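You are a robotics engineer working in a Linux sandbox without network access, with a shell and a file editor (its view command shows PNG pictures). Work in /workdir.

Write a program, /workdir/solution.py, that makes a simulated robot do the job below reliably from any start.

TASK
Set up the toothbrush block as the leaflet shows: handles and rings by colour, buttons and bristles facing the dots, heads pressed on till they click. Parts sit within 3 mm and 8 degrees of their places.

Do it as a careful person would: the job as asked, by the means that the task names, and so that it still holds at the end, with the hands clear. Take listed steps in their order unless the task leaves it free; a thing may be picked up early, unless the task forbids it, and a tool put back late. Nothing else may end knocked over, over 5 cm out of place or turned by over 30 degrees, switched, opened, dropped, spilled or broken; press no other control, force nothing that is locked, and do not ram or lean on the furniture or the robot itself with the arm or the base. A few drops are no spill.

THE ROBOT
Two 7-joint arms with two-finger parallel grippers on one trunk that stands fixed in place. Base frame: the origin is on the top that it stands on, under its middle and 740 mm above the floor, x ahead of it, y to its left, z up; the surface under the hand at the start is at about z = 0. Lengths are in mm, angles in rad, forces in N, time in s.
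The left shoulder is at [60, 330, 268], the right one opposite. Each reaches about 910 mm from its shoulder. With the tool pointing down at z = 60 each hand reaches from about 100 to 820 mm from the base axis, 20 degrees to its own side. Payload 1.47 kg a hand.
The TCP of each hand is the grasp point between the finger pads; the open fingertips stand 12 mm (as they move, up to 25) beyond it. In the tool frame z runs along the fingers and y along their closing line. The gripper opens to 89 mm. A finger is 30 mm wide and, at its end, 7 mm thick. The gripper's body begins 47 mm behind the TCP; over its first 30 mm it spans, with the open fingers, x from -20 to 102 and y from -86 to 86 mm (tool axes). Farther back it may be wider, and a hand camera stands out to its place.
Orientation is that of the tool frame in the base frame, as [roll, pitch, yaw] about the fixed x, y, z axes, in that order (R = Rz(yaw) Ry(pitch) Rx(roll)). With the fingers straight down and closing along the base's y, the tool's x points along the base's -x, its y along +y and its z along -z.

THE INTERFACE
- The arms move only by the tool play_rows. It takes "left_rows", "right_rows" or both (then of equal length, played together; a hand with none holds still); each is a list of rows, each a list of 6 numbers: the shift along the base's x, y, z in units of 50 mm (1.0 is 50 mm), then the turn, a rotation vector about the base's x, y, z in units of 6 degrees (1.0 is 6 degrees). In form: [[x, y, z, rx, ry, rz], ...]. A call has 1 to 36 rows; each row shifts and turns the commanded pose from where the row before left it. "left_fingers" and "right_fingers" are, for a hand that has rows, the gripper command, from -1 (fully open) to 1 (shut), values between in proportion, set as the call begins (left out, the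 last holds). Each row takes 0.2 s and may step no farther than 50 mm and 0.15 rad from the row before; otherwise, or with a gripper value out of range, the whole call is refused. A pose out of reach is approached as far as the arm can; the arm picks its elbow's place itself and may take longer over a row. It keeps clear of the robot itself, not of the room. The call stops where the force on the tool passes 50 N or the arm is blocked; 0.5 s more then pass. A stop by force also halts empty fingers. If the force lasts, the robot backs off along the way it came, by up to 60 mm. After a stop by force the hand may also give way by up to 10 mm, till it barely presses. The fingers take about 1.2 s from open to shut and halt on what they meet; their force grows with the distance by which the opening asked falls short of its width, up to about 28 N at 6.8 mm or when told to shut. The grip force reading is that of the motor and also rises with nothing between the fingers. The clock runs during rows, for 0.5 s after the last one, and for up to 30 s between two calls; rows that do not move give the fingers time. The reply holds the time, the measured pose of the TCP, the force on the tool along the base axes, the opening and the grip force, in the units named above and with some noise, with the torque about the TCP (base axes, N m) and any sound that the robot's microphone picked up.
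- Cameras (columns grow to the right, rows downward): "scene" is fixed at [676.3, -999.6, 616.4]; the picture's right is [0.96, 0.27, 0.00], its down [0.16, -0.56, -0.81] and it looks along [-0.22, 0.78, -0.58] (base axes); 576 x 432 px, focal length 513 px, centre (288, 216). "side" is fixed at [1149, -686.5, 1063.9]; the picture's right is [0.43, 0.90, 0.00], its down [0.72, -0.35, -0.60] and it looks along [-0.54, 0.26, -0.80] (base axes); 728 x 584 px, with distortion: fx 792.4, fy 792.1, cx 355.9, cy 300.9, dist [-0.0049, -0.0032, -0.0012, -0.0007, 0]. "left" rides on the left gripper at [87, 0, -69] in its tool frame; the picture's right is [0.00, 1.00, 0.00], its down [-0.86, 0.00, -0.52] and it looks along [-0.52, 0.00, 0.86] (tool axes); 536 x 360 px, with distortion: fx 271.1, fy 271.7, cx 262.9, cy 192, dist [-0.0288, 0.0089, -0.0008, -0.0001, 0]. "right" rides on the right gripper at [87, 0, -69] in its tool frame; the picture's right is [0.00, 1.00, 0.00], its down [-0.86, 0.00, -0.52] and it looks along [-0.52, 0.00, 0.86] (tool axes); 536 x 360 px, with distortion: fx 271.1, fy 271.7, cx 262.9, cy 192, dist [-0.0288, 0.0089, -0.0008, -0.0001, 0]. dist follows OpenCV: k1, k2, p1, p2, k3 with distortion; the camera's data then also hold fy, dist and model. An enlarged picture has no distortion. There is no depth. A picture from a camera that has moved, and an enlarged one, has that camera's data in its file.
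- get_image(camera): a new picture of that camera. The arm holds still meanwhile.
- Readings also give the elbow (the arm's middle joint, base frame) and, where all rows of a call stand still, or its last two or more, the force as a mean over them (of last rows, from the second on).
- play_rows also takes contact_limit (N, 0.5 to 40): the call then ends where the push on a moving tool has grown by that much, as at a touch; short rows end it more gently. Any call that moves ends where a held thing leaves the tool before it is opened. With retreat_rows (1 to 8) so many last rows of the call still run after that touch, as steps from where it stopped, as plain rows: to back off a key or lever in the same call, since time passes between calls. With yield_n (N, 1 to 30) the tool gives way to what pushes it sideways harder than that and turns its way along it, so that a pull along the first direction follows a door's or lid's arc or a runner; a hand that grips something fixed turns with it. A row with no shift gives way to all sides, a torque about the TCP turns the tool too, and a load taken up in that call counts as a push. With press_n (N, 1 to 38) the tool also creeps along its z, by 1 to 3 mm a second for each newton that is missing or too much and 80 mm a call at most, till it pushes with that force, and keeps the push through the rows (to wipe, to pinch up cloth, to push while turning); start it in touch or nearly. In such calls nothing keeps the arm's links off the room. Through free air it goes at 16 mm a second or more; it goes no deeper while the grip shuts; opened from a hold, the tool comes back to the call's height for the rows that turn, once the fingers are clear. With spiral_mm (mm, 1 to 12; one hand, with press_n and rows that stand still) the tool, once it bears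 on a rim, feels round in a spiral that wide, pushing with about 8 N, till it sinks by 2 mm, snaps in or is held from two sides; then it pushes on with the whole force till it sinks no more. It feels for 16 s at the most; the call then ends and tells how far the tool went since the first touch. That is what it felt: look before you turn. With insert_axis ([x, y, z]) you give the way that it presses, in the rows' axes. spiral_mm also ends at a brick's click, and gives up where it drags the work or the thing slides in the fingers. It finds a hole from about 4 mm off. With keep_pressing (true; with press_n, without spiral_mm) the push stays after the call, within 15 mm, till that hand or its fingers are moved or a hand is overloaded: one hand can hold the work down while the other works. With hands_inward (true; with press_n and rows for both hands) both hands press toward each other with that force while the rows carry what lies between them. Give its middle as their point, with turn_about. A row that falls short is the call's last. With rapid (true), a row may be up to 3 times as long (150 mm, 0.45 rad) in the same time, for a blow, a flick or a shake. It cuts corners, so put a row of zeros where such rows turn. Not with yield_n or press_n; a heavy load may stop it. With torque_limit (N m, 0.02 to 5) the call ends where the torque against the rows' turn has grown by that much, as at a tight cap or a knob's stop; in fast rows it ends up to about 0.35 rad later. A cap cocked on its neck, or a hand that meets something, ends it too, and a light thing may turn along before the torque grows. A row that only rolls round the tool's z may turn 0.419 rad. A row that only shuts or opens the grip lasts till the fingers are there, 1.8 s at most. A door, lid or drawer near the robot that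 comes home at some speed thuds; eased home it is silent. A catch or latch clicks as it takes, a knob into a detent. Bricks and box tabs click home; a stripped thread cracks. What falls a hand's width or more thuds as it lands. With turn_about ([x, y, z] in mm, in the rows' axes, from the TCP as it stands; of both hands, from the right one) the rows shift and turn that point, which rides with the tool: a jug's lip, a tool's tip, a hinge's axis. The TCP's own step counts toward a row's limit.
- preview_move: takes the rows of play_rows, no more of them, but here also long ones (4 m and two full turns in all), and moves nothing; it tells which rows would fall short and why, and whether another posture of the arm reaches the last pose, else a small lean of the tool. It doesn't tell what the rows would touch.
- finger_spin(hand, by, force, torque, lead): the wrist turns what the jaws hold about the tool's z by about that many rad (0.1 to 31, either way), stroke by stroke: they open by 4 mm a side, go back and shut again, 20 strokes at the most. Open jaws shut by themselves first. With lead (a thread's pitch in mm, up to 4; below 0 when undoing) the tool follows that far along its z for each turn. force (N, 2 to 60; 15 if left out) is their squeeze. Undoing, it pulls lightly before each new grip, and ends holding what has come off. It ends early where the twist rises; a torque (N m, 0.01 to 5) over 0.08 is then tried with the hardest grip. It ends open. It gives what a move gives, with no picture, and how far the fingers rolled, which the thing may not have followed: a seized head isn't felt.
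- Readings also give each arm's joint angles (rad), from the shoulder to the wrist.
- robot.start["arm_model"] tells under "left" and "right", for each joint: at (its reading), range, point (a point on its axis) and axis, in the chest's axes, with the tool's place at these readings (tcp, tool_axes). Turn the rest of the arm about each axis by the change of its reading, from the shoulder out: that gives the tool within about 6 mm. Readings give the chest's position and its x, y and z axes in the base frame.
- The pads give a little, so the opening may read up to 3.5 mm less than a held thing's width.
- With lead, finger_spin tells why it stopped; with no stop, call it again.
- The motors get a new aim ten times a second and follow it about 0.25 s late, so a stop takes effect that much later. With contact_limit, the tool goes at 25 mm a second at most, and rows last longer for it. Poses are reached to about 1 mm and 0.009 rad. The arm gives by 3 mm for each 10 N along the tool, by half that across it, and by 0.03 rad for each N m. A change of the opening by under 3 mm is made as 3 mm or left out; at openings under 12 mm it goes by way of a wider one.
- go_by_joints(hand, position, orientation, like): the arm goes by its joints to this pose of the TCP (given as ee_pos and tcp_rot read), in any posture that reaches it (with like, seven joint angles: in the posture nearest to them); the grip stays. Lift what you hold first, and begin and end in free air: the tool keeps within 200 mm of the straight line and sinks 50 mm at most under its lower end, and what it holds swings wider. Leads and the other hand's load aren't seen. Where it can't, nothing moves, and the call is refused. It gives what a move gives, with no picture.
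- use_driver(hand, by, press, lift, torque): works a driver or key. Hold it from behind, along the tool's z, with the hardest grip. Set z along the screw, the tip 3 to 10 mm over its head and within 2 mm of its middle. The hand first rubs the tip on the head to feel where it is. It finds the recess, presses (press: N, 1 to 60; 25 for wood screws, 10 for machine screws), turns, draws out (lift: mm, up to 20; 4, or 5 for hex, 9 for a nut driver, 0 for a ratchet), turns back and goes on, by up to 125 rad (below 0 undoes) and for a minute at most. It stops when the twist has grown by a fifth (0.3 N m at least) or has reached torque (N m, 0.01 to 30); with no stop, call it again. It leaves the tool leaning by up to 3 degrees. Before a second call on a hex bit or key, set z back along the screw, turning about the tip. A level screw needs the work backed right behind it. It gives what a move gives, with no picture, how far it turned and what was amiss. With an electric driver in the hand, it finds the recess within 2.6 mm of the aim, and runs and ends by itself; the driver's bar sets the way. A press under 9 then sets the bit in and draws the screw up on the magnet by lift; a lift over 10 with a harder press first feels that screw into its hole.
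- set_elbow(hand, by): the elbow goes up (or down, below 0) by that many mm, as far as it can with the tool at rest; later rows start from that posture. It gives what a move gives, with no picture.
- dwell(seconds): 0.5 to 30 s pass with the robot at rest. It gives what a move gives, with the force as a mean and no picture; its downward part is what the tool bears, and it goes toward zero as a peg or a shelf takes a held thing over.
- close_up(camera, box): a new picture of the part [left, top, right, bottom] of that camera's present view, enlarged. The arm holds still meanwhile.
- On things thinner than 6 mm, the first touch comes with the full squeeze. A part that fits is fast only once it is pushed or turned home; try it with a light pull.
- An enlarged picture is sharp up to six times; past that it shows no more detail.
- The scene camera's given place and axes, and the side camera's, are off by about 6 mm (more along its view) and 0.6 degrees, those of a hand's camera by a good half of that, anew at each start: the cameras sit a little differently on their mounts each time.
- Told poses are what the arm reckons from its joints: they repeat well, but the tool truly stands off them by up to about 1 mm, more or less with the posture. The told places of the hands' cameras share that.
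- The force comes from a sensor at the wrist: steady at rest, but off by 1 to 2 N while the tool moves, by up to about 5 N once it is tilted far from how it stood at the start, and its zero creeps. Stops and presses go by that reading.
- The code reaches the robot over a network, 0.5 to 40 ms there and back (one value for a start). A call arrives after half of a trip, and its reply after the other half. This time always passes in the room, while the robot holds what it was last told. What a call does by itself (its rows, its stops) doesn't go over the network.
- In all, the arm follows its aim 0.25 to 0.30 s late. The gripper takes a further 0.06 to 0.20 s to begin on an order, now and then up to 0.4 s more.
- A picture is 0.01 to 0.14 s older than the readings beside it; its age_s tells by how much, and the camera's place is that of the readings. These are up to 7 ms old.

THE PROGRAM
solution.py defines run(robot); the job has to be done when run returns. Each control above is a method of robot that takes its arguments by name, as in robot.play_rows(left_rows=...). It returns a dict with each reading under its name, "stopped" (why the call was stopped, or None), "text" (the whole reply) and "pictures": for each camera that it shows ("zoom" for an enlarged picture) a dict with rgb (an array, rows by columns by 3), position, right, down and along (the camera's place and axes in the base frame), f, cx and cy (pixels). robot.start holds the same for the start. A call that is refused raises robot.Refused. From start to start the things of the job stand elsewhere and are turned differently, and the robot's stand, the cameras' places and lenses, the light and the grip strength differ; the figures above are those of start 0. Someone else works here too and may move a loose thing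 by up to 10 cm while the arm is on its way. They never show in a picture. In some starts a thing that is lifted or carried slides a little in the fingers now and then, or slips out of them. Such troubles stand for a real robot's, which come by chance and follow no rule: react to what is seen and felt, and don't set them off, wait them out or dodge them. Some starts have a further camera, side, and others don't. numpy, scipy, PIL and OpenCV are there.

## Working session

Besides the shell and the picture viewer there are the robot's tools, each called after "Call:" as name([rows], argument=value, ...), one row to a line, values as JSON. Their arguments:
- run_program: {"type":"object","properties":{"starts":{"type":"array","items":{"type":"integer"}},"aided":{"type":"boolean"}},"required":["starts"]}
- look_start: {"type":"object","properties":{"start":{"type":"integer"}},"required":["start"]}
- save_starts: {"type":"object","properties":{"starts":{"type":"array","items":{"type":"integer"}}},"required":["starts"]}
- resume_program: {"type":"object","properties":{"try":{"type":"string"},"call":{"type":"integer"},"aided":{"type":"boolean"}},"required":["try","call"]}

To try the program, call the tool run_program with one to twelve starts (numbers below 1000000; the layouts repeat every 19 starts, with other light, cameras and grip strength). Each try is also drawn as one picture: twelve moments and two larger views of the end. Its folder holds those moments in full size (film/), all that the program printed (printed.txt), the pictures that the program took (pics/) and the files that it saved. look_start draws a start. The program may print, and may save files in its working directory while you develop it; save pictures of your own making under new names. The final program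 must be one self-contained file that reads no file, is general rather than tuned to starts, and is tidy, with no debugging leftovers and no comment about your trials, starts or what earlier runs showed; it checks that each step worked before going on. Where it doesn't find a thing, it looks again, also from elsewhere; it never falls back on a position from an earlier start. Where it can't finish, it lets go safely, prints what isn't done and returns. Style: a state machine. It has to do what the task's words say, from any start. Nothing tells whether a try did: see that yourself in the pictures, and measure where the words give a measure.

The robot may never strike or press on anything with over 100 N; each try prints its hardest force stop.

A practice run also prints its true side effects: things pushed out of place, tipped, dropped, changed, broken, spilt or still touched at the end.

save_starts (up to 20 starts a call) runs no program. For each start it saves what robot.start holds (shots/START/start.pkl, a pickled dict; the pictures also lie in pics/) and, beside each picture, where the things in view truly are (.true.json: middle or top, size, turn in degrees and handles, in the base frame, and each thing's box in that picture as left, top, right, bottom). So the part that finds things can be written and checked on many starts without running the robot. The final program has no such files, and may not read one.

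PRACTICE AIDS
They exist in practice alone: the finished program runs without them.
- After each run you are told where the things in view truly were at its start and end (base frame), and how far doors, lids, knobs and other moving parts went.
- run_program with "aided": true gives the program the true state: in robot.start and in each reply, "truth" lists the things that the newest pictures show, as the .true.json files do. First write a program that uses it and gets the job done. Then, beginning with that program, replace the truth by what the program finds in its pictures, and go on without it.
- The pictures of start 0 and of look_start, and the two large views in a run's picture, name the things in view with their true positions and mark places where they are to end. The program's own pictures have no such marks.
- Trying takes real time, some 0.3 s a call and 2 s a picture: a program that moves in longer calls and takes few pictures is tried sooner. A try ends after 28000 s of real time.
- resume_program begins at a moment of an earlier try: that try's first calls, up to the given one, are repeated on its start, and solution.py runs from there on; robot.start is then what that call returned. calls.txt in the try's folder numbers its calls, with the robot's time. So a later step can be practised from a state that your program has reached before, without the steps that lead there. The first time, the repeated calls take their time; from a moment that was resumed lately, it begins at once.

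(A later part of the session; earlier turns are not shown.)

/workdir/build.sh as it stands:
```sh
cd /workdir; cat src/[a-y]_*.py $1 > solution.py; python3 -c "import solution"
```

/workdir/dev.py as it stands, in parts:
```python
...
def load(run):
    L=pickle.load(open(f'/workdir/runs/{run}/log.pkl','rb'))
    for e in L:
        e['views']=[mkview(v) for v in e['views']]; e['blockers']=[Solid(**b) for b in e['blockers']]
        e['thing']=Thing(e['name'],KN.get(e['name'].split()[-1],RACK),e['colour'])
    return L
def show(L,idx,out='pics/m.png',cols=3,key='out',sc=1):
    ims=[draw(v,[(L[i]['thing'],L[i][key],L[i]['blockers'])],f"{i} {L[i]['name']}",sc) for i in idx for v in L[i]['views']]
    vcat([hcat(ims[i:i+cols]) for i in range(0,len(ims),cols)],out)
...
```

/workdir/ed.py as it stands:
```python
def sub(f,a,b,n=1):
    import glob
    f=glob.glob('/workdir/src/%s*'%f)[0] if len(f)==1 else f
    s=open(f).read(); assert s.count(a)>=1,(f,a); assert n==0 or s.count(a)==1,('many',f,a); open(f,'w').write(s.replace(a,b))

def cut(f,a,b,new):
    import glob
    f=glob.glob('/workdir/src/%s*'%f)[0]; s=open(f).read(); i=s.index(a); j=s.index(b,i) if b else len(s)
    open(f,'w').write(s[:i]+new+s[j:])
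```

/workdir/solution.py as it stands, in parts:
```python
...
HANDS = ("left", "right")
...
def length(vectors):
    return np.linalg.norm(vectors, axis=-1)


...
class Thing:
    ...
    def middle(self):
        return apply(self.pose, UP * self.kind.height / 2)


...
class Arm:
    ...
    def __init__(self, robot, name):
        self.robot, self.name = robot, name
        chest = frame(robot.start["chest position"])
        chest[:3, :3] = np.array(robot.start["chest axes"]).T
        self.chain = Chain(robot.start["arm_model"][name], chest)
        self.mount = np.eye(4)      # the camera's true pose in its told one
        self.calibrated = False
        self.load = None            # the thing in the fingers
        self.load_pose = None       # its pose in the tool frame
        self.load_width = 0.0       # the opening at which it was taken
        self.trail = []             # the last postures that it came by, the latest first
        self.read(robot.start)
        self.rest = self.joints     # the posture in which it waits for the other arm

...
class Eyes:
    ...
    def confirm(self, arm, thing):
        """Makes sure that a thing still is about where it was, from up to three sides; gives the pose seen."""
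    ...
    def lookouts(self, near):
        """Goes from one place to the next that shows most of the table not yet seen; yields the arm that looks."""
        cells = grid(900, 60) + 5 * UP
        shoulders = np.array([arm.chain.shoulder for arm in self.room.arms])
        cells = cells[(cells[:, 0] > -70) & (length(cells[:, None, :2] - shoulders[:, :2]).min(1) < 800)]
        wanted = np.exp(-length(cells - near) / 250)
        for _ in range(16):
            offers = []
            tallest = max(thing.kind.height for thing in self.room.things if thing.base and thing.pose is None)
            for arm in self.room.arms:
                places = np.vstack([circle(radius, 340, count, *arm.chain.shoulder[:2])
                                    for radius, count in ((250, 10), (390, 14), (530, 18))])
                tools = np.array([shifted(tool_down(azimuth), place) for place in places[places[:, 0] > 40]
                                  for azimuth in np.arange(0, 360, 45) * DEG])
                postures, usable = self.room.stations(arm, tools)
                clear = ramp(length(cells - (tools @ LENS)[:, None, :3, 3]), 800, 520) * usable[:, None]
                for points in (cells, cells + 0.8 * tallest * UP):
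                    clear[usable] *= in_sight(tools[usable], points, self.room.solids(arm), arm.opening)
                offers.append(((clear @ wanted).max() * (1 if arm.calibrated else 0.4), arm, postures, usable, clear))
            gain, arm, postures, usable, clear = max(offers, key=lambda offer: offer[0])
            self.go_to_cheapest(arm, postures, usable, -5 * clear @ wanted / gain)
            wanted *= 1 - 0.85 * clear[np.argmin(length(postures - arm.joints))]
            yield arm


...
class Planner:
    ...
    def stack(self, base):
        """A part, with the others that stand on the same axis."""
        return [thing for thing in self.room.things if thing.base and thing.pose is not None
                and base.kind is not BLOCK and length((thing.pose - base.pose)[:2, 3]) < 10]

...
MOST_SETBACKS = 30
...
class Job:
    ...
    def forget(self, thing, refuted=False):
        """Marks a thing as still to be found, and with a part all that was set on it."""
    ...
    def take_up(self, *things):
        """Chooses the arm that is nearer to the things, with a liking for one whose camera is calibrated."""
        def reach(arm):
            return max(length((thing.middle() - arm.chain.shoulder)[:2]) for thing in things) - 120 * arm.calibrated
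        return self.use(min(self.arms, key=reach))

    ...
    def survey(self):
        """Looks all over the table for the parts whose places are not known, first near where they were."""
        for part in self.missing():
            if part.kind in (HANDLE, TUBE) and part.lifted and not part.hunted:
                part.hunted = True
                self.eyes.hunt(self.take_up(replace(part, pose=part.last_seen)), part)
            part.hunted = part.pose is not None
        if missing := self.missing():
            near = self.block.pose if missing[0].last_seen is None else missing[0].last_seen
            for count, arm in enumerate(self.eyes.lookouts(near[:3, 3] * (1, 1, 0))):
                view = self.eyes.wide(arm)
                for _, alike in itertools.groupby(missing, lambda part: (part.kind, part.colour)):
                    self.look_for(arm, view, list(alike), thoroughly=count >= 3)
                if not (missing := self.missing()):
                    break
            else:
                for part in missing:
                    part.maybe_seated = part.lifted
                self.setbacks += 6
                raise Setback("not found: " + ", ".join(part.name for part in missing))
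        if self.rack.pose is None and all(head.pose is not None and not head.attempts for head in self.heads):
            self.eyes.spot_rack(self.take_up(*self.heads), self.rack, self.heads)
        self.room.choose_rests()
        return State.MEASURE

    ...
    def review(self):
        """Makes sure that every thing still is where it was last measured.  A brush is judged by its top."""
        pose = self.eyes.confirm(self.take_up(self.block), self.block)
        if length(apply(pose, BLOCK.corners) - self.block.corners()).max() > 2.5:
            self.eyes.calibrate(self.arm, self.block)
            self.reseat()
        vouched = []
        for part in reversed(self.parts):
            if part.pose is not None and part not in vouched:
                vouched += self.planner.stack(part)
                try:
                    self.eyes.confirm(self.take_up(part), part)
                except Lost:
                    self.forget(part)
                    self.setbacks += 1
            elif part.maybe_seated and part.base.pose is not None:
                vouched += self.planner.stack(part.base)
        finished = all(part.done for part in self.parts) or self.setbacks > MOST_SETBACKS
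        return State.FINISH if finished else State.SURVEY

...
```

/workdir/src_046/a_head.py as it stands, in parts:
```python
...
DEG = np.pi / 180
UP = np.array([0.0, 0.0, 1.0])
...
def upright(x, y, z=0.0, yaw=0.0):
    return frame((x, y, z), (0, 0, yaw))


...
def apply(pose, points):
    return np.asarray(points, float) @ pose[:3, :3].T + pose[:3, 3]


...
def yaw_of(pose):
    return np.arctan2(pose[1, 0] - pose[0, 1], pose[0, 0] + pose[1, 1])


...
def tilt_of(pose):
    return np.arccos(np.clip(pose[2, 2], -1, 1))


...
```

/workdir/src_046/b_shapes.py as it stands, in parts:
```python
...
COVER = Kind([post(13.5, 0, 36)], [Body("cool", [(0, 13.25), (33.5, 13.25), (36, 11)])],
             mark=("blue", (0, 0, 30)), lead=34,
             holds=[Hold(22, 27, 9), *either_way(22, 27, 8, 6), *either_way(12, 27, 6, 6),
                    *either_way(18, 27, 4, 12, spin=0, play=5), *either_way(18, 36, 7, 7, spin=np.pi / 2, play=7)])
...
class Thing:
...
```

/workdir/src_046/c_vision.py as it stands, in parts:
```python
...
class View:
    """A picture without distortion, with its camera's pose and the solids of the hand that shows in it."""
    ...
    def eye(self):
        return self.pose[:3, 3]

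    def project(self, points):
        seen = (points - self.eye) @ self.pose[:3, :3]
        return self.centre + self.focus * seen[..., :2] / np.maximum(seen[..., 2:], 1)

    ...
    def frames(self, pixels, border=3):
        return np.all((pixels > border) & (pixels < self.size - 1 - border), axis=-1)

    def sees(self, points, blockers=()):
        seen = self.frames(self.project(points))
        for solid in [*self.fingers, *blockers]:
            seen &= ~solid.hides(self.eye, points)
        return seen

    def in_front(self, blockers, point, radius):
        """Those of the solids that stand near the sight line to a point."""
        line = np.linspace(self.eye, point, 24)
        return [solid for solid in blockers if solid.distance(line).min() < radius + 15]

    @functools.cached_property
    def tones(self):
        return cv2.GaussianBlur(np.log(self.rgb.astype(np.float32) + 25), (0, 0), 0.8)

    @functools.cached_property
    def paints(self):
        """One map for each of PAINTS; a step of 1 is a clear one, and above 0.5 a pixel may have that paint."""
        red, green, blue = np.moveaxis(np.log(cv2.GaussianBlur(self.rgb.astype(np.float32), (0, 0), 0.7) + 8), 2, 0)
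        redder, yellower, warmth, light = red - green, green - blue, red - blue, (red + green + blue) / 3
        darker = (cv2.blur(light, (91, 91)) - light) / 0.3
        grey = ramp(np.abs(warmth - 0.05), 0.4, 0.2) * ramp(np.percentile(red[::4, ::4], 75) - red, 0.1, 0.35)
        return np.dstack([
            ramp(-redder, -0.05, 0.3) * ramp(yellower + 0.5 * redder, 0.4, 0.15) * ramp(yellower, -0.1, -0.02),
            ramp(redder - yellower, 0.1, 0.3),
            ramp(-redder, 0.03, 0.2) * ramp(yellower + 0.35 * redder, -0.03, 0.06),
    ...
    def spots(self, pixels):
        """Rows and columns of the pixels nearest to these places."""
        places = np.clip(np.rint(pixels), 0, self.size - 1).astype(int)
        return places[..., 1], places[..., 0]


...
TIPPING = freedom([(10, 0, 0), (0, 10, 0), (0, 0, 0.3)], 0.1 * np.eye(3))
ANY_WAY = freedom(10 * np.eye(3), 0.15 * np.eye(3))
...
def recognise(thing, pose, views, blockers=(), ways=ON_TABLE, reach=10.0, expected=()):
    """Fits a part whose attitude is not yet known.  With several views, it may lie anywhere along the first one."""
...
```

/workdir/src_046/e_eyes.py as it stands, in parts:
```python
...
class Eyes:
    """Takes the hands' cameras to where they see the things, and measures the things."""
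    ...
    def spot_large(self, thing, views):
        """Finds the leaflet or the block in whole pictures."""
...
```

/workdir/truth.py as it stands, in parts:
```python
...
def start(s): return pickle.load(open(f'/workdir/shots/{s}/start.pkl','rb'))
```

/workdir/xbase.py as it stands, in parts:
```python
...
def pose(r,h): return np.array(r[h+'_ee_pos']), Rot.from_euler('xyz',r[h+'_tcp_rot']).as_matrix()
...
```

View /workdir/pics/m.png

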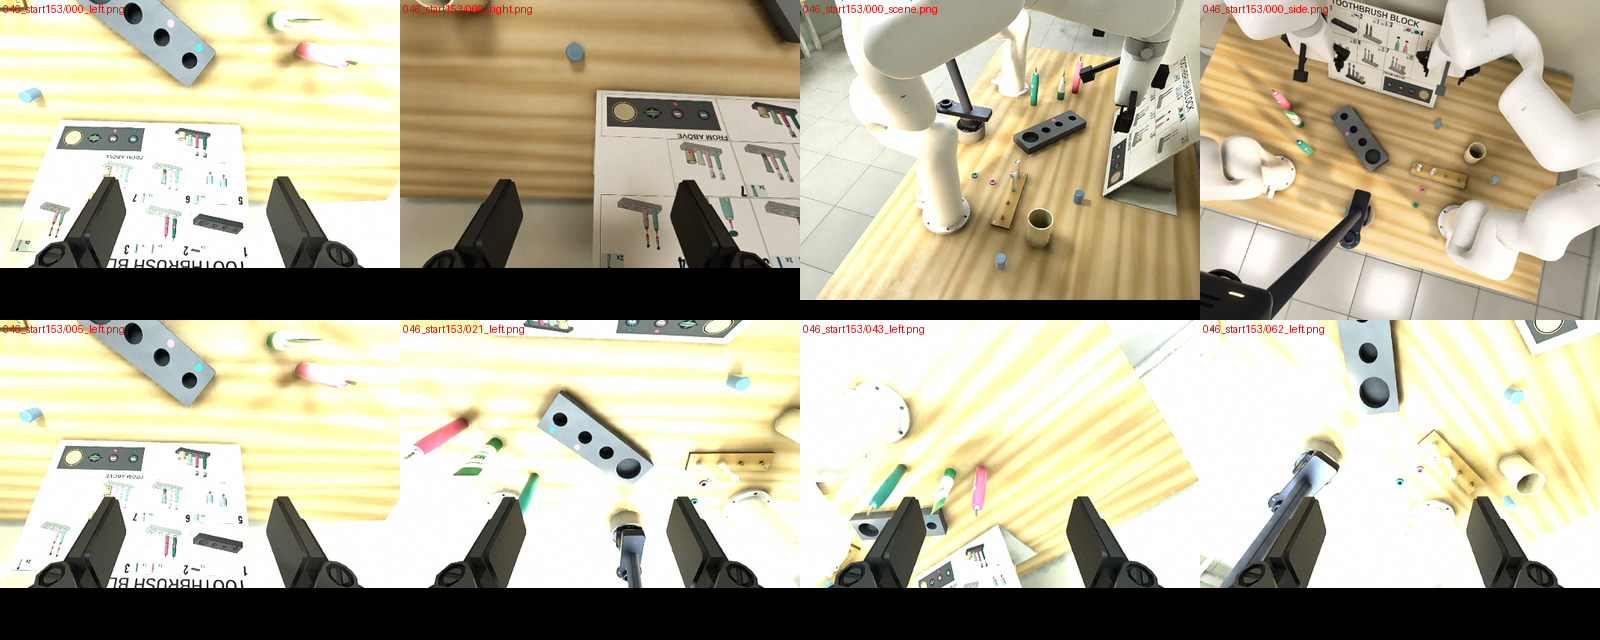

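```bash
cd /workdir && ls shots | tr '\n' ' '; cat > t71.py <<'E'
import glob,os,numpy as np,cv2
R=[]
for f in glob.glob('shots/*/pics/000_*.png')+glob.glob('runs/*/pics/000_*.png'):
    i=cv2.imread(f)
    if i is not None: R.append((np.median(i),(i.min(2)>245).mean(),f))
R.sort(); print(len(R))
for r in R[:8]+R[-12:]: print('%d %.2f %s'%r)
E
python3 t71.py; sed -n 1,160p src/a_head.py
```

```text
0 1 10 11 12 121 13 14 15 16 17 18 19 2 20 21 22 23 24 25 26 27 28 29 3 30 31 32 33 34 35 36 37 4 5 6 7 8 9 433
114 0.00 runs/034_start102/pics/000_right.png
115 0.00 runs/046_start152/pics/000_left.png
118 0.00 shots/26/pics/000_right.png
118 0.00 shots/7/pics/000_right.png
118 0.00 runs/043_start137/pics/000_scene.png
119 0.00 runs/035_start111/pics/000_left.png
119 0.00 runs/046_start146/pics/000_side.png
119 0.00 shots/28/pics/000_right.png
188 0.06 runs/045_start54/pics/000_scene.png
190 0.02 runs/033_start51/pics/000_left.png
190 0.04 runs/045_start54/pics/000_side.png
190 0.06 runs/042_start128/pics/000_scene.png
190 0.08 runs/046_start147/pics/000_scene.png
193 0.00 shots/27/pics/000_right.png
194 0.03 runs/043_start141/pics/000_scene.png
199 0.08 runs/034_start103/pics/000_scene.png
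201 0.00 shots/15/pics/000_right.png
221 0.09 runs/035_start117/pics/000_side.png
223 0.18 shots/12/pics/000_scene.png
253 0.30 runs/046_start153/pics/000_left.png
"""Sets up the toothbrush block: handles, rings, heads, covers, tube and beaker, in that order.

Lengths are in mm, angles in rad, poses are 4 x 4 matrices in the base frame.  A part's own frame
has its origin in the middle of its foot, z along its axis and -y toward its button or bristles.
"""
import enum
import functools
import itertools
import time
from dataclasses import dataclass, replace

import cv2
import numpy as np
from scipy.linalg import block_diag
from scipy.optimize import least_squares
from scipy.sparse.csgraph import dijkstra
from scipy.spatial.transform import Rotation

HANDS = ("left", "right")
DEG = np.pi / 180
UP = np.array([0.0, 0.0, 1.0])


class Setback(Exception):
    """A step did not work and has to be taken up afresh."""


class Lost(Setback):
    """A thing is not where it was thought to be."""

    def __init__(self, thing):
        super().__init__(f"the {thing.name} is not where it was expected")
        self.thing = thing


# --------------------------------------------------------------------------- poses

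def frame(shift=(0, 0, 0), turn=(0, 0, 0)):
    pose = np.eye(4)
    pose[:3, :3] = cv2.Rodrigues(np.array(turn, float))[0]
    pose[:3, 3] = shift
    return pose


def upright(x, y, z=0.0, yaw=0.0):
    return frame((x, y, z), (0, 0, yaw))


def inverse(pose):
    return np.linalg.inv(pose)


def apply(pose, points):
    return np.asarray(points, float) @ pose[:3, :3].T + pose[:3, 3]


def shifted(pose, by):
    moved = np.array(pose)
    moved[..., :3, 3] += by
    return moved


def raised(pose, by):
    return shifted(pose, by * UP)


def spun(pose, by):
    return pose @ frame(turn=by * UP)


def turn_between(start, end):
    """The rotation vector, in base axes, that turns one pose's axes into the other's."""
    return Rotation.from_matrix(end[..., :3, :3] @ np.swapaxes(start[..., :3, :3], -1, -2)).as_rotvec()


def yaw_of(pose):
    return np.arctan2(pose[1, 0] - pose[0, 1], pose[0, 0] + pose[1, 1])


def azimuth_of(vectors):
    return np.arctan2(vectors[..., 1], vectors[..., 0])


def tilt_of(pose):
    return np.arccos(np.clip(pose[2, 2], -1, 1))


def wrapped(angle, period=2 * np.pi):
    return (angle + period / 2) % period - period / 2


def length(vectors):
    return np.linalg.norm(vectors, axis=-1)


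def unit(vectors):
    return vectors / np.maximum(length(vectors), 1e-9)[..., None]


def tool_down(azimuth, lean=0.0):
    """Fingers down with the camera toward the azimuth; a lean above 0 raises the camera's side."""
    return frame(turn=(0, 0, azimuth)) @ frame(turn=(np.pi, 0, 0)) @ frame(turn=(0, lean, 0))


# --------------------------------------------------------------------------- kinematics

class Chain:
    """One arm's kinematics, for many postures at once."""

    def __init__(self, model, chest):
        self.zero = np.array(model["at"])
        self.low, self.high = np.array(model["range"]).T
        self.points = apply(chest, model["point"])
        self.axes = unit(np.array(model["axis"]) @ chest[:3, :3].T)
        self.cross = np.array([np.cross(np.eye(3), axis) for axis in self.axes])
        tool = frame(model["tcp"], Rotation.from_matrix(np.array(model["tool_axes"]).T).as_rotvec())
        self.tool = chest @ tool
        self.shoulder = self.points[1]

    def forward(self, joints):
        """Tool poses, joint places and joint axes for postures (n, 7)."""
        angles = np.atleast_2d(joints) - self.zero
        link = np.tile(np.eye(4), (len(angles), 1, 1))
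        step = link.copy()
        points, axes = [], []
        for point, axis, cross, angle in zip(self.points, self.axes, self.cross, angles.T[:, :, None, None]):
            points.append(link[:, :3, :3] @ point + link[:, :3, 3])
            axes.append(link[:, :3, :3] @ axis)
            step[:, :3, :3] = np.eye(3) + np.sin(angle) * cross + (1 - np.cos(angle)) * (cross @ cross)
            step[:, :3, 3] = point - step[:, :3, :3] @ point
            link = link @ step
        return link @ self.tool, np.stack(points, 1), np.stack(axes, 1)

    def elbow_up(self, poses):
        """Rough postures with the elbow up, to start the solver from."""
        way = poses[:, :3, 3] - 247 * poses[:, :3, 2] - self.shoulder
        joints = np.tile([0.0, 0.0, 0.0, 1.9, 0.0, np.pi - 1.9, 0.0], (len(poses), 1))
        joints[:, 0] = np.arctan2(way[:, 1], way[:, 0]) * np.sign(self.axes[0, 2])
        tools, _, axes = self.forward(joints)
        joints[:, 6] = np.sum(turn_between(tools, poses) * axes[:, 6], axis=1)
        return joints

    def solve(self, poses, seed=None):
        """Postures for tool poses (n, 4, 4), and which of them are sound and clear of the joints' ends."""
        joints = self.elbow_up(poses) if seed is None else np.array(np.broadcast_to(seed, (len(poses), 7)))
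        free = [0, 1, 3, 4, 5, 6]
        unsolved = np.arange(len(poses))
        for _ in range(25):
            tools, points, axes = self.forward(joints[unsolved])
            miss = np.hstack([(poses[unsolved, :3, 3] - tools[:, :3, 3]) / 300, turn_between(tools, poses[unsolved])])
            slope = np.concatenate([np.cross(axes, tools[:, None, :3, 3] - points) / 300, axes], 2)[:, free]
            step = np.linalg.solve(slope @ slope.transpose(0, 2, 1) + 1e-3 * np.eye(6), slope @ miss[..., None])[..., 0]
            joints[unsolved[:, None], free] += step / np.maximum(1, 2.5 * np.abs(step).max(1))[:, None]
            unsolved = unsolved[length(miss) > 2e-3]
            if not len(unsolved):
                break
        joints[:, ::2] = wrapped(joints[:, ::2])
        sound = np.all((joints > self.low + 0.1) & (joints < self.high - 0.1), axis=1)
        sound[unsolved] = False
        return joints, sound
```

```bash
cd /workdir && cat > t72.py <<'E'
import sys,json,importlib,numpy as np,cv2
S=importlib.import_module(sys.argv[1]); globals().update(vars(S))
def V(n):
    p=json.load(open('runs/046_start153/pics/%d_zoom.json'%n)); p['rgb']=cv2.imread('runs/046_start153/pics/%d_zoom.png'%n)[...,::-1]; return View(p,np.eye(4),88)
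c=Thing('cover',COVER); pose=upright(324,159,180.3)
for ns in [(679,),(714,),(717,),(720,),(679,714),(679,717),(714,720),(679,714,717),(679,714,717,720)]:
    vs=[V(n) for n in ns]; f=recognise(c,pose,vs,[],ANY_WAY if vs[1:] else TIPPING,16,[pose])
    print(ns,'p%.2f s%.2f sh%.2f w%.2f'%(f.painted,f.sharp,f.share,f.weakest),f.empty,(apply(f.pose,UP*18)-apply(pose,UP*18)).round(1),round(tilt_of(f.pose)/DEG,1))
E
python3 t72.py solution_046; python3 - <<'E'
from ed import *
sub('c','''        seen = self.frames(self.project(points))
        for solid''','''        pixels = self.project(points)
        seen = self.frames(pixels) & ~self.burnt[self.spots(pixels)]
        for solid''')
sub('c','''    @functools.cached_property
    def tones(self):''','''    @functools.cached_property
    def burnt(self):
        """Where the picture is so overexposed that no edge could show."""
        return cv2.erode(self.rgb.min(2), np.ones((5, 5), np.uint8)) > 240

    @functools.cached_property
    def tones(self):''')
E
sh build.sh; echo; python3 t72.py solution; grep -n "class Thing" -A42 src/b_shapes.py
```

```text
(679,) p0.23 s0.20 sh1.00 w0.24 True [-1. -3.  0.] 2.3
(714,) p0.54 s0.33 sh1.00 w0.36 False [-2.6 -4.3 -0. ] 5.7
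(717,) p0.44 s0.43 sh0.93 w0.45 False [-1.6 -0.3 -0. ] 1.2
(720,) p0.32 s0.32 sh1.00 w0.35 True [-0.6 -3.5  0. ] 7.2
(679, 714) p0.42 s0.46 sh1.00 w0.23 False [-0.8  0.6 -4. ] 1.9
(679, 717) p0.32 s0.36 sh1.00 w0.21 False [-1.6 -1.8 -2.8] 2.3
(714, 720) p0.51 s0.63 sh1.00 w0.56 False [-0.7  0.9 -4.5] 1.7
(679, 714, 717) p0.43 s0.53 sh1.00 w0.21 False [-0.9 -0.3 -3.3] 2.1
(679, 714, 717, 720) p0.42 s0.55 sh1.00 w0.21 False [-1.  -0.1 -3.7] 1.8

(679,) p0.58 s0.50 sh0.30 w0.55 False [-1.  -3.2  0. ] 2.6
(714,) p0.69 s0.38 sh0.52 w0.41 False [-2.6 -4.4  0. ] 5.5
(717,) p0.45 s0.52 sh0.68 w0.54 False [-1.6 -0.3 -0. ] 1.2
(720,) p0.36 s0.50 sh0.65 w0.52 False [-0.9 -2.6 -0. ] 2.1
(679, 714) p0.66 s0.77 sh0.60 w0.67 False [-0.8  0.8 -4.2] 2.1
(679, 717) p0.53 s0.66 sh0.68 w0.63 False [-1.4 -1.  -1.3] 2.3
(714, 720) p0.66 s0.83 sh0.61 w0.83 False [-0.8  0.9 -4.6] 1.6
(679, 714, 717) p0.61 s0.77 sh0.68 w0.64 False [-1.1 -0.8 -2.3] 1.9
(679, 714, 717, 720) p0.59 s0.73 sh0.71 w0.52 False [-1.1 -0.5 -2.9] 1.7
226:class Thing:
227-    name: str
228-    kind: Kind
229-    colour: str = ""
230-    base: "Thing" = None        # what it goes in or on
231-    seat: np.ndarray = None     # its place in the frame of that
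232-    pose: np.ndarray = None     # None while it is not known
233-    last_seen: np.ndarray = None
234-    maybe_seated: bool = False  # of one that is lost: its seat is the first place to look at
235-    ghost: tuple = ()           # of one that is lost: the solids that may still be there
236-    refuted: tuple = ()         # the places where a closer look did not bear it out
237-    hunted: bool = False        # its pose comes from a hunt, so the next search is a survey
238-    lifted: bool = False
239-    done: bool = False
240-    clicked: bool = False
241-    attempts: int = 0
242-
243-    def solids(self):
244-        return [] if self.pose is None else [solid.at(self.pose) for solid in self.kind.solids]
245-
246-    def paint(self, name):
247-        return PAINTS.index(self.colour if name == "own" else name)
248-
249-    def lowest(self, pose):
250-        return apply(pose, self.kind.edges[::3, 0])[:, 2].min()
251-
252-    def goal(self):
253-        return self.base.pose @ self.seat
254-
255-    def corners(self):
256-        return apply(self.pose, self.kind.corners)
257-
258-    def middle(self):
259-        return apply(self.pose, UP * self.kind.height / 2)
260-
261-
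262-# --------------------------------------------------------------------------- the robot's own shape
263-
264-FULL_OPENING, PALM = 89.0, 46.5
265-LENS = frame((86.73, 0.3, -69), (0, -0.5443, 0)) @ frame(turn=(0, 0, np.pi / 2))     # a hand's camera in its tool frame
266-POLE = [post(56, 0, 42), post(46, 42, 80), box((-120, 78), (-28, 28), (79, 102)), post(22, 100, 120, -85),
267-        post(20, 0, 900).at(frame((0, 0, 95), (0, -0.2, 0)))]
268-BODY_BALLS = np.array(
```

```bash
cd /workdir && python3 - <<'E'
from ed import *
sub('d','''        self.calibrated = False
''','''        self.calibrated = False
        self.dazzled = np.median(robot.start["pictures"][name]["rgb"]) > 225    # its camera is overexposed
''')
sub('g','''        """Chooses the arm that is nearer to the things, with a liking for one whose camera is calibrated."""
        def reach(arm):
            return max(length((thing.middle() - arm.chain.shoulder)[:2]) for thing in things) - 120 * arm.calibrated
''','''        """Chooses the arm that is nearer to the things, with a liking for a camera that is calibrated and sees well."""
        def reach(arm):
            distances = [length((thing.middle() - arm.chain.shoulder)[:2]) for thing in things]
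            return max(*distances, 650 * arm.dazzled) - 120 * arm.calibrated
''')
sub('e','''                offers.append(((clear @ wanted).max() * (1 if arm.calibrated else 0.4), arm, postures, usable, clear))
''','''                trust = 1 if arm.calibrated and not arm.dazzled else 0.4
                offers.append((trust * (clear @ wanted).max(), arm, postures, usable, clear))
''')
sub('g','''                vouched += self.planner.stack(part)
                try:
                    self.eyes.confirm(self.take_up(part), part)
                except Lost:
                    self.forget(part)
                    self.setbacks += 1
''','''                stack = self.planner.stack(part)
                try:
                    self.eyes.confirm(self.take_up(part), part)
                except Lost:
                    if part.clicked:    # it can only be gone together with its handle
                        continue
                    self.forget(part)
                    self.setbacks += 1
                vouched += stack
''')
sub('g','self.setbacks += 6','self.setbacks += MOST_SETBACKS // 2 - 1')
E
cat > x_glare.py <<'E'

CAP=2400
_ga=Spy.__getattr__; _si=Spy.__init__
def burn(s,rep,cam):
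    for n,p in rep.get('pictures',{}).items():
        if (cam if n=='zoom' else n) in s.cams: p['rgb']=np.clip(p['rgb']*s.gain,0,255).astype(np.uint8)
    return rep
def si(s,r):
    _si(s,r); meds={h:np.median(r.start['pictures'][h]['rgb']) for h in HANDS}
    b=[t for t in r.start['truth'] if 'block' in t['name']][0]['centre']
    s.cams=[] if max(meds.values())>225 else ['left' if b[1]>0 else 'right']
    s.gain=255/meds[s.cams[0]] if s.cams else 1; print('GLARE',s.cams,s.gain); burn(s,s.start,None)
def ga(s,n):
    f=_ga(s,n); return lambda **k: burn(s,f(**k),k.get('camera'))
Spy.__init__=si; Spy.__getattr__=ga
E
sh build.sh; awk 'length>120' solution.py; grep -l spot_large t*.py
```

```text
(no output)
```

```bash
cd /workdir && cat > t73.py <<'E'
import sys,json,pickle,importlib,numpy as np,cv2,glob,types
for mod in ('solution_046','solution'):
  S=importlib.import_module(mod)
  for d in ('shots/12','runs/046_start153','runs/035_start117','runs/034_start103','runs/046_start147'):
    vs=[]
    for f in glob.glob(d+'/pics/000_*.png'):
        p=json.load(open(f[:-3]+'json')); p['rgb']=cv2.imread(f)[...,::-1]; vs.append(S.View(p,np.eye(4),88 if 'left' in f or 'right' in f else None))
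    T=[S.Thing('l',S.LEAFLET),S.Thing('b',S.BLOCK)]; e=S.Eyes(None,types.SimpleNamespace(things=T))
    for t in T: e.spot_large(t,vs)
    print(mod,d,*[None if t.pose is None else (t.pose[:2,3].round(),round(S.yaw_of(t.pose)/S.DEG)) for t in T],flush=True)
E
timeout 560 python3 t73.py
```

```text
solution_046 shots/12 (array([588.,  18.]), -48) (array([ 349., -176.]), -110)
solution_046 runs/046_start153 (array([560.,  58.]), -92) (array([264.,  87.]), -129)
solution_046 runs/035_start117 (array([553., 262.]), -88) (array([323., 188.]), -112)
solution_046 runs/034_start103 (array([587., -56.]), -51) (array([ 433., -256.]), 144)
solution_046 runs/046_start147 (array([628., -20.]), -42) (array([ 325., -164.]), -164)
solution shots/12 (array([588.,  18.]), -48) (array([ 349., -176.]), -110)
solution runs/046_start153 (array([560.,  58.]), -92) (array([264.,  87.]), -129)
solution runs/035_start117 (array([553., 262.]), -88) (array([323., 188.]), -112)
solution runs/034_start103 (array([587., -56.]), -51) (array([ 433., -256.]), 144)
solution runs/046_start147 (array([628., -20.]), -42) (array([ 325., -164.]), -164)
```

```bash
cd /workdir && sh build.sh "x_dev.py x_glare.py"
```

```text
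(no output)
```

Call:
run_program(starts=[153,64,65,66], aided=true)

```text
start 153: the program ran to its end; ended at 1068 s after 605 calls; force stops 0; side effects: none; picture: runs/047_start153/film.png
truly, at the start (base frame, mm): toothbrush block middle [262.0, 82.0, 15.0], turned -129.0 degrees; teal toothbrush handle middle [165.0, 242.0, 79.0], turned -33.0 degrees; teal marker ring middle [83.0, -179.0, 3.0], turned -155.0 degrees; brush cover middle [390.0, -181.0, 18.0], turned -14.0 degrees; pink toothbrush handle middle [308.0, 378.0, 79.0], turned -91.0 degrees; pink marker ring middle [143.0, -188.0, 3.0], turned 36.0 degrees; brush cover middle [243.0, -425.0, 18.0], turned -105.0 degrees; rinsing beaker middle [310.0, -330.0, 43.0], turned -100.0 degrees; mint toothpaste tube middle [259.0, 316.0, 65.0], turned 90.0 degrees; brush head middle [209.0, -155.0, 44.0], turned -120.0 degrees; brush head middle [209.0, -206.0, 44.0], turned -55.0 degrees; leaflet middle [558.0, 59.0, 133.0], turned -92.0 degrees
truly, at the end (base frame, mm): toothbrush block middle [262.0, 82.0, 15.0], turned -129.0 degrees; teal toothbrush handle middle [324.0, 158.0, 86.0], turned -129.0 degrees; teal marker ring middle [324.0, 159.0, 142.0], turned -142.0 degrees; brush cover middle [324.0, 158.0, 198.0], turned -6.0 degrees; pink toothbrush handle middle [284.0, 111.0, 86.0], turned -128.0 degrees; pink marker ring middle [284.0, 111.0, 142.0], turned -23.0 degrees; brush cover middle [284.0, 110.0, 198.0], turned 9.0 degrees; rinsing beaker middle [206.0, 14.0, 50.0], turned 104.0 degrees; mint toothpaste tube middle [248.0, 65.0, 72.0], turned 51.0 degrees; brush head middle [284.0, 111.0, 179.0], turned -129.0 degrees; brush head middle [323.0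, 159.0, 179.0], turned -129.0 degrees; leaflet middle [558.0, 59.0, 133.0], turned -92.0 degrees

start 64: the program ran to its end; ended at 1641 s after 977 calls; force stops 0; side effects: none; picture: runs/047_start64/film.png
truly, at the start (base frame, mm): toothbrush block middle [306.0, 354.0, 15.0], turned 163.0 degrees; teal toothbrush handle middle [458.0, 477.0, 79.0], turned -99.0 degrees; teal marker ring middle [110.0, 61.0, 13.0], turned -131.0 degrees; brush cover middle [20.0, 189.0, 18.0], turned -1.0 degrees; pink toothbrush handle middle [500.0, 430.0, 79.0], turned -141.0 degrees; pink marker ring middle [42.0, 69.0, 9.0], turned -9.0 degrees; brush cover middle [314.0, -2.0, 18.0], turned 70.0 degrees; rinsing beaker middle [166.0, 241.0, 43.0], turned 147.0 degrees; mint toothpaste tube middle [360.0, 531.0, 65.0], turned 128.0 degrees; brush head middle [180.0, 167.0, 44.0], turned -165.0 degrees; brush head middle [144.0, 131.0, 44.0], turned -100.0 degrees; leaflet middle [594.0, 185.0, 133.0], turned -144.0 degrees
truly, at the end (base frame, mm): toothbrush block middle [306.0, 354.0, 15.0], turned 163.0 degrees; teal toothbrush handle middle [400.0, 326.0, 86.0], turned 164.0 degrees; teal marker ring middle [399.0, 326.0, 142.0], turned -68.0 degrees; brush cover middle [341.0, 342.0, 198.0], turned 116.0 degrees; pink toothbrush handle middle [341.0, 343.0, 86.0], turned 163.0 degrees; pink marker ring middle [341.0, 344.0, 142.0], turned 31.0 degrees; brush cover middle [400.0, 326.0, 199.0], turned 120.0 degrees; rinsing beaker middle [221.0, 381.0, 50.0], turned -55.0 degrees; mint toothpaste tube middle [285.0, 361.0, 72.0], turned -17.0 degrees; brush head middle [400.0, 327.0, 179.0], turned 163.0 degrees; brush head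 middle [341.0, 344.0, 179.0], turned 164.0 degrees; leaflet middle [594.0, 185.0, 133.0], turned -144.0 degrees

start 65: the program ran to its end; ended at 908 s after 550 calls; force stops 0; side effects: none; picture: runs/047_start65/film.png
truly, at the start (base frame, mm): toothbrush block middle [431.0, -253.0, 15.0], turned 144.0 degrees; teal toothbrush handle middle [207.0, -257.0, 79.0], turned -34.0 degrees; teal marker ring middle [751.0, -400.0, 3.0], turned -60.0 degrees; brush cover middle [331.0, -365.0, 18.0], turned -2.0 degrees; pink toothbrush handle middle [273.0, -148.0, 79.0], turned -39.0 degrees; pink marker ring middle [687.0, -497.0, 3.0], turned 152.0 degrees; brush cover middle [419.0, -558.0, 18.0], turned 140.0 degrees; rinsing beaker middle [379.0, -453.0, 43.0], turned -128.0 degrees; mint toothpaste tube middle [153.0, -81.0, 65.0], turned -74.0 degrees; brush head middle [505.0, -421.0, 44.0], turned -75.0 degrees; brush head middle [541.0, -457.0, 44.0], turned -10.0 degrees; leaflet middle [588.0, -40.0, 133.0], turned -51.0 degrees
truly, at the end (base frame, mm): toothbrush block middle [431.0, -253.0, 15.0], turned 144.0 degrees; teal toothbrush handle middle [511.0, -309.0, 86.0], turned 144.0 degrees; teal marker ring middle [511.0, -309.0, 142.0], turned -46.0 degrees; brush cover middle [511.0, -310.0, 199.0], turned 15.0 degrees; pink toothbrush handle middle [461.0, -273.0, 86.0], turned 145.0 degrees; pink marker ring middle [460.0, -273.0, 142.0], turned 168.0 degrees; brush cover middle [460.0, -274.0, 198.0], turned 150.0 degrees; rinsing beaker middle [359.0, -201.0, 50.0], turned 39.0 degrees; mint toothpaste tube middle [414.0, -240.0, 72.0], turned -36.0 degrees; brush head middle [461.0, -273.0, 179.0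], turned 145.0 degrees; brush head middle [511.0, -309.0, 179.0], turned 143.0 degrees; leaflet middle [588.0, -40.0, 133.0], turned -51.0 degrees

start 66: the program ran to its end; ended at 1281 s after 733 calls; force stops 0; side effects: none; picture: runs/047_start66/film.png
truly, at the start (base frame, mm): toothbrush block middle [375.0, 230.0, 15.0], turned 54.0 degrees; teal toothbrush handle middle [529.0, 337.0, 79.0], turned -73.0 degrees; teal marker ring middle [100.0, 176.0, 3.0], turned 20.0 degrees; brush cover middle [248.0, 39.0, 18.0], turned 9.0 degrees; pink toothbrush handle middle [587.0, 290.0, 79.0], turned -180.0 degrees; pink marker ring middle [175.0, -58.0, 3.0], turned 104.0 degrees; brush cover middle [34.0, 141.0, 18.0], turned 110.0 degrees; rinsing beaker middle [243.0, -134.0, 43.0], turned -6.0 degrees; mint toothpaste tube middle [687.0, 354.0, 65.0], turned 71.0 degrees; brush head middle [180.0, 96.0, 44.0], turned -165.0 degrees; brush head middle [144.0, 60.0, 44.0], turned -100.0 degrees; leaflet middle [629.0, 35.0, 133.0], turned -141.0 degrees
truly, at the end (base frame, mm): toothbrush block middle [375.0, 230.0, 15.0], turned 54.0 degrees; teal toothbrush handle middle [317.0, 151.0, 86.0], turned 53.0 degrees; teal marker ring middle [317.0, 150.0, 142.0], turned 104.0 degrees; brush cover middle [317.0, 151.0, 198.0], turned -17.0 degrees; pink toothbrush handle middle [353.0, 201.0, 86.0], turned 54.0 degrees; pink marker ring middle [353.0, 201.0, 142.0], turned 87.0 degrees; brush cover middle [353.0, 201.0, 198.0], turned 24.0 degrees; rinsing beaker middle [427.0, 301.0, 50.0], turned 117.0 degrees; mint toothpaste tube middle [387.0, 248.0, 72.0], turned -126.0 degrees; brush head middle [353.0, 201.0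, 179.0], turned 54.0 degrees; brush head middle [317.0, 150.0, 179.0], turned 53.0 degrees; leaflet middle [629.0, 35.0, 133.0], turned -141.0 degrees
```

```bash
cd /workdir; for d in runs/047_*; do echo "== $d"; grep -a "GLARE\|^[A-Z]*: \|Not done\|set up\|Traceback" $d/printed.txt | cut -c1-140; grep -a "^REVIEW " $d/printed.txt | tail -1; done; sh build.sh; awk 'length>120' solution.py; tail -5 solution.py
```

```text
== runs/047_start153
GLARE [] 1
The block is set up.
REVIEW  #593 1115s
== runs/047_start64
GLARE ['left'] 1.7346938775510203
PLACE: the teal handle does not go into its seat
MEASURE: the teal ring is not where it was expected
PICK: the teal ring is not where it was expected
The block is set up.
REVIEW  #966 1760s
== runs/047_start65
GLARE ['right'] 1.6776315789473684
The block is set up.
REVIEW  #537 992s
== runs/047_start66
GLARE ['left'] 1.5548780487804879
PICK: the right arm finds no clear way
PICK: the right arm finds no clear way
PICK: the teal ring is not where it was expected
The block is set up.
REVIEW  #698 1282s
        return State.END


def run(robot):
    Job(robot).run()
```

```bash
cd /workdir && grep -av spot_parts runs/047_start64/printed.txt | grep -a -B32 -A3 "PLACE: the teal handle" | cut -c1-170; echo; grep -av "spot_parts\|confirm" runs/047_start64/printed.txt | grep -a -B12 "the teal ring is not" | cut -c1-170; echo ======; grep -av "spot_parts\|confirm" runs/047_start66/printed.txt | grep -a -B7 "^PICK: " | cut -c1-170
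```

```text
  [94] #157 touch_up teal handle 1 p0.80 s0.86 sh0.98 d -0.2 -0.1 0.0 err -0.2 0.1 0.0 y0.4 t0.0/0
  [95] #159 touch_up teal handle 1 p0.77 s0.81 sh0.98 d 0.4 -0.0 0.0 err 0.2 0.1 0.0 y0.4 t0.0/0
    #163 fingers  [458.6, 477.6, 114.0] F [0.2, -0.2, 0.4] w 26.7  
PLACE teal handle #165 399s
  [96] #169 see_held teal handle 2 p0.78 s0.63 sh0.55 d 0.1 0.4 -0.5 err -0.6 0.2 22.7 y-4.5 t0.1/1
  [97] #169 see_load block 2 p0.72 s0.68 sh0.38 d -0.0 0.3 0.0 err -0.4 0.6 -0.0 y-0.4 t0.0/0
  [98] #172 see_held teal handle 2 p0.84 s0.75 sh0.54 d 0.7 0.3 1.6 err -0.7 0.5 24.0 y-4.5 t0.6/1
  [99] #172 see_load block 2 p0.59 s0.67 sh0.38 d -0.4 0.5 0.0 err -0.8 1.1 -0.0 y-0.4 t0.0/0
    #178 shift {'contact_limit': 4} [398.9, 324.1, 143.0] F [0.4, -0.1, 0.5] w 24.4 stopped in row 7 (left hand): TOUCH 
  [100] #181 see_held teal handle 2 p0.77 s0.63 sh0.57 d 0.2 0.0 -1.9 err -0.7 0.2 22.4 y-4.5 t0.7/1
  [101] #181 see_load block 2 p0.70 s0.68 sh0.38 d 0.1 -0.0 0.0 err -0.4 0.5 -0.0 y-0.4 t0.0/0
  [102] #184 see_held teal handle 2 p0.83 s0.76 sh0.58 d 0.6 -0.1 -0.5 err -0.1 0.6 22.2 y-4.5 t0.6/1
  [103] #184 see_load block 2 p0.62 s0.67 sh0.38 d -0.4 0.1 0.0 err -0.8 0.7 -0.0 y-0.4 t0.0/0
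    #190 shift {'contact_limit': 4} [400.5, 324.7, 143.3] F [0.0, -0.3, 0.6] w 24.4 stopped in row 8 (left hand): TOUCH 
  [104] #193 see_held teal handle 2 p0.83 s0.70 sh0.59 d 0.7 0.2 0.0 err 0.2 0.6 22.3 y-4.5 t0.9/1
  [105] #193 see_load block 2 p0.61 s0.68 sh0.37 d -0.4 0.2 0.0 err -0.8 0.7 -0.0 y-0.4 t0.0/0
    #199 shift {'contact_limit': 4} [399.1, 324.4, 143.2] F [0.6, -0.3, 0.3] w 24.4 stopped in row 7 (left hand): TOUCH 
  [106] #202 see_held teal handle 2 p0.82 s0.74 sh0.60 d 1.1 -0.0 0.0 err 0.8 0.4 22.3 y-4.5 t0.9/1
  [107] #202 see_load block 2 p0.68 s0.72 sh0.38 d -0.4 0.2 0.0 err -0.8 0.8 -0.0 y-0.4 t0.0/0
    #208 shift {'contact_limit': 4} [399.3, 324.9, 143.2] F [0.0, -0.2, 0.6] w 24.4 stopped in row 6 (left hand): TOUCH 
  [108] #211 see_held teal handle 2 p0.82 s0.64 sh0.58 d 1.0 -0.3 0.0 err 0.4 0.9 21.7 y-4.5 t1.5/1
  [109] #211 see_load block 2 p0.68 s0.72 sh0.38 d 0.1 -0.0 0.0 err -0.7 0.7 -0.0 y-0.4 t0.0/0
    #217 shift {'contact_limit': 4} [396.1, 325.8, 143.5] F [0.4, -1.4, 0.7] w 24.4 stopped in row 6 (left hand): TOUCH 
  [110] #220 see_held teal handle 2 p0.79 s0.69 sh0.56 d 1.4 -0.4 0.0 err 0.4 0.6 21.6 y-4.6 t1.8/2
  [111] #220 see_load block 2 p0.64 s0.67 sh0.39 d 0.1 0.1 0.0 err -0.6 0.8 -0.0 y-0.4 t0.0/0
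    #224 shift {'contact_limit': 4} [393.6, 324.6, 143.5] F [0.8, 0.5, 0.9] w 24.4 stopped in row 6 (left hand): TOUCH 
  [112] #227 see_held teal handle 2 p0.79 s0.66 sh0.59 d 1.7 0.1 0.1 err 0.2 0.0 21.1 y-4.6 t2.4/4
  [113] #227 see_load block 2 p0.70 s0.67 sh0.42 d 0.1 0.2 0.0 err -0.5 1.0 -0.0 y-0.4 t0.0/0
    #233 shift {'contact_limit': 4} [393.6, 323.6, 143.5] F [0.5, 0.2, 0.6] w 24.4 stopped in row 5 (left hand): TOUCH 
  [114] #236 see_held teal handle 2 p0.81 s0.71 sh0.57 d 1.5 0.1 0.1 err 0.7 0.1 21.8 y-4.6 t2.8/4
  [115] #236 see_load block 2 p0.66 s0.65 sh0.41 d -0.4 -0.1 0.0 err -0.9 0.9 -0.0 y-0.4 t0.0/0
    #237 shift {'contact_limit': 4} [393.7, 323.3, 143.9] F [0.7, 1.1, 0.2] w 24.4 stopped in row 6 (left hand): TOUCH 
PLACE: the teal handle does not go into its seat
RECOVER teal handle #237 495s
    #238 fingers  [393.7, 323.6, 143.9] F [0.4, 0.6, 0.5] w 24.4  
  [116] #243 see_held teal handle 2 p0.76 s0.83 sh0.90 d -0.6 0.2 -19.4 err -0.7 1.4 2.5 y-4.5 t0.3/1

  [154] #361 see_load block 2 p0.62 s0.82 sh0.28 d 0.4 0.3 0.0 err 0.2 0.2 0.0 y0.2 t0.0/0
    #362 shift {'contact_limit': 4} [339.7, 344.0, 119.9] F [0.0, 0.0, 0.9] w 26.7 stopped in row 30 (left hand): TOUCH 
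MEASURE pink handle #366 728s
  [155] #368 measure pink handle 1 p0.83 s0.84 sh0.82 d -0.2 0.5 0.0 err -0.7 0.2 0.3 y-0.5 t0.5/0
  [156] #370 measure pink handle 2 p0.74 s0.78 sh0.84 d -0.5 -1.6 0.0 err -0.8 -0.1 0.3 y-0.5 t0.4/0
  seat [0.2 1.  0. ] y0.4 State.MEASURE
MEASURE pink handle #370 736s
  [157] #373 measure teal ring 1 p0.55 s0.44 sh0.97 d 3.0 11.5 2.2 err 1.2 -8.5 -10.0 y0.0 t74.9/0
  [158] #375 measure teal ring 2 p0.51 s0.39 sh1.00 d -2.3 -1.5 4.8 err -0.2 -10.8 -5.3 y-0.0 t76.9/0
  [159] #377 measure teal ring 3 p0.51 s0.49 sh0.91 d -2.6 0.8 -6.4 err -1.4 -7.2 -9.4 y0.0 t4.6/0
  [160] #380 measure teal ring 4 p0.62 s0.50 sh1.00 d -0.0 3.4 5.0 err -2.0 -7.0 -7.6 y0.0 t93.1/0
  [161] #382 measure teal ring 5 p0.63 s0.47 sh1.00 d 0.1 0.5 1.0 err -1.7 -6.5 -6.6 y-0.0 t94.8/0
MEASURE: the teal ring is not where it was expected
--
REVIEW teal ring #385 769s
SURVEY teal ring #416 809s
MEASURE teal ring #450 873s
  [188] #457 measure teal ring 1 p0.79 s0.93 sh1.00 d -1.2 -3.5 0.0 err 3.7 -2.9 7.0 y0.0 t6.4/0
  [189] #459 measure teal ring 2 p0.78 s0.96 sh1.00 d -3.7 2.7 -6.0 err 0.3 -0.5 1.1 y-0.0 t0.7/0
MAKE_PLAN teal ring #459 888s
  plan left 2.9 (4.3, 20, 1.7, 6, None, 5, None) lean 0 [ 1.4 -0.7  0.   2.7  0.   1.1 -0.2] [ 0.  -0.5  0.   2.5  0.   1.1  0. ] 
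PICK teal ring #459 889s
  [190] #462 touch_up teal ring 1 p0.64 s0.89 sh1.00 d -0.4 0.4 0.0 err -0.1 -0.1 0.0 y-0.0 t0.0/0
  [191] #464 touch_up teal ring 1 p0.84 s0.91 sh1.00 d 0.7 0.2 0.0 err 0.6 0.1 0.0 y-0.0 t0.0/0
    #469 fingers  [110.1, 67.4, 37.1] F [0.4, 0.0, 0.2] w 20.4  
    #470 shift  [110.0, 67.3, 61.5] F [0.2, 0.0, 0.2] w 0.0 stopped in row 6 (left hand): the held thing left the tool 
PICK: the teal ring is not where it was expected
======
  seat [ 0.1 -0.1  0. ] y0.6 State.MEASURE
MEASURE pink handle #137 320s
  [41] #139 measure teal ring 1 p0.90 s0.94 sh1.00 d -1.5 -0.1 0.0 err -0.4 -0.0 0.0 y-0.0 t2.1/0
  [42] #142 measure teal ring 2 p0.90 s0.93 sh1.00 d 0.4 -0.1 0.8 err -0.1 -0.2 0.8 y0.0 t0.9/0
MAKE_PLAN teal ring #142 334s
  plan right 4.5 (4.3, 20, 1.7, 10, None, 5, None) lean 24 [ 1.5 -0.1  0.   2.3 -0.4  0.6 -2.4] [ 1.1  0.7  0.   1.1 -0.   1.8 -0. ] 
PICK teal ring #142 335s
PICK: the right arm finds no clear way
--
SURVEY teal ring #183 400s
MEASURE teal ring #183 400s
  [54] #185 measure teal ring 1 p0.84 s0.95 sh1.00 d -0.4 0.5 0.0 err -0.4 0.2 0.0 y-0.0 t2.7/0
  [55] #188 measure teal ring 2 p0.87 s0.94 sh1.00 d 0.4 -0.6 0.8 err -0.1 -0.4 0.9 y0.0 t1.7/0
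MAKE_PLAN teal ring #188 412s
  plan right 5.5 (4.3, 20, 1.7, 10, None, 5, None) lean 24 [ 1.5 -0.1  0.   2.3 -0.3  0.5 -2.6] [0.9 0.3 0.  1.7 0.4 1.3 1.2] 
PICK teal ring #188 416s
PICK: the right arm finds no clear way
--
  [67] #224 measure teal ring 1 p0.85 s0.95 sh1.00 d -0.5 0.7 0.0 err -0.5 0.2 0.0 y-0.0 t2.5/0
  [68] #227 measure teal ring 2 p0.87 s0.94 sh1.00 d 0.5 -0.6 1.3 err -0.0 -0.4 1.3 y-0.0 t1.5/0
MAKE_PLAN teal ring #227 479s
  plan left 4.3 (4.3, 20, 1.7, 10, None, 5, None) lean 24 [ 1.7 -0.9  0.   2.8 -0.2  1.6 -0.6] [ 0.6 -0.2  0.   2.2 -0.   1.5 -0. ] 
PICK teal ring #227 483s
  [69] #234 touch_up teal ring 1 p0.83 s0.81 sh1.00 d 0.3 1.0 0.0 err 0.2 0.6 0.0 y-0.0 t0.0/0
  [70] #236 touch_up teal ring 1 p0.17 s0.05 sh1.00 d -2.9 1.2 0.0 err 67.4 -45.2 0.0 y0.0 t0.0/0
PICK: the teal ring is not where it was expected
```

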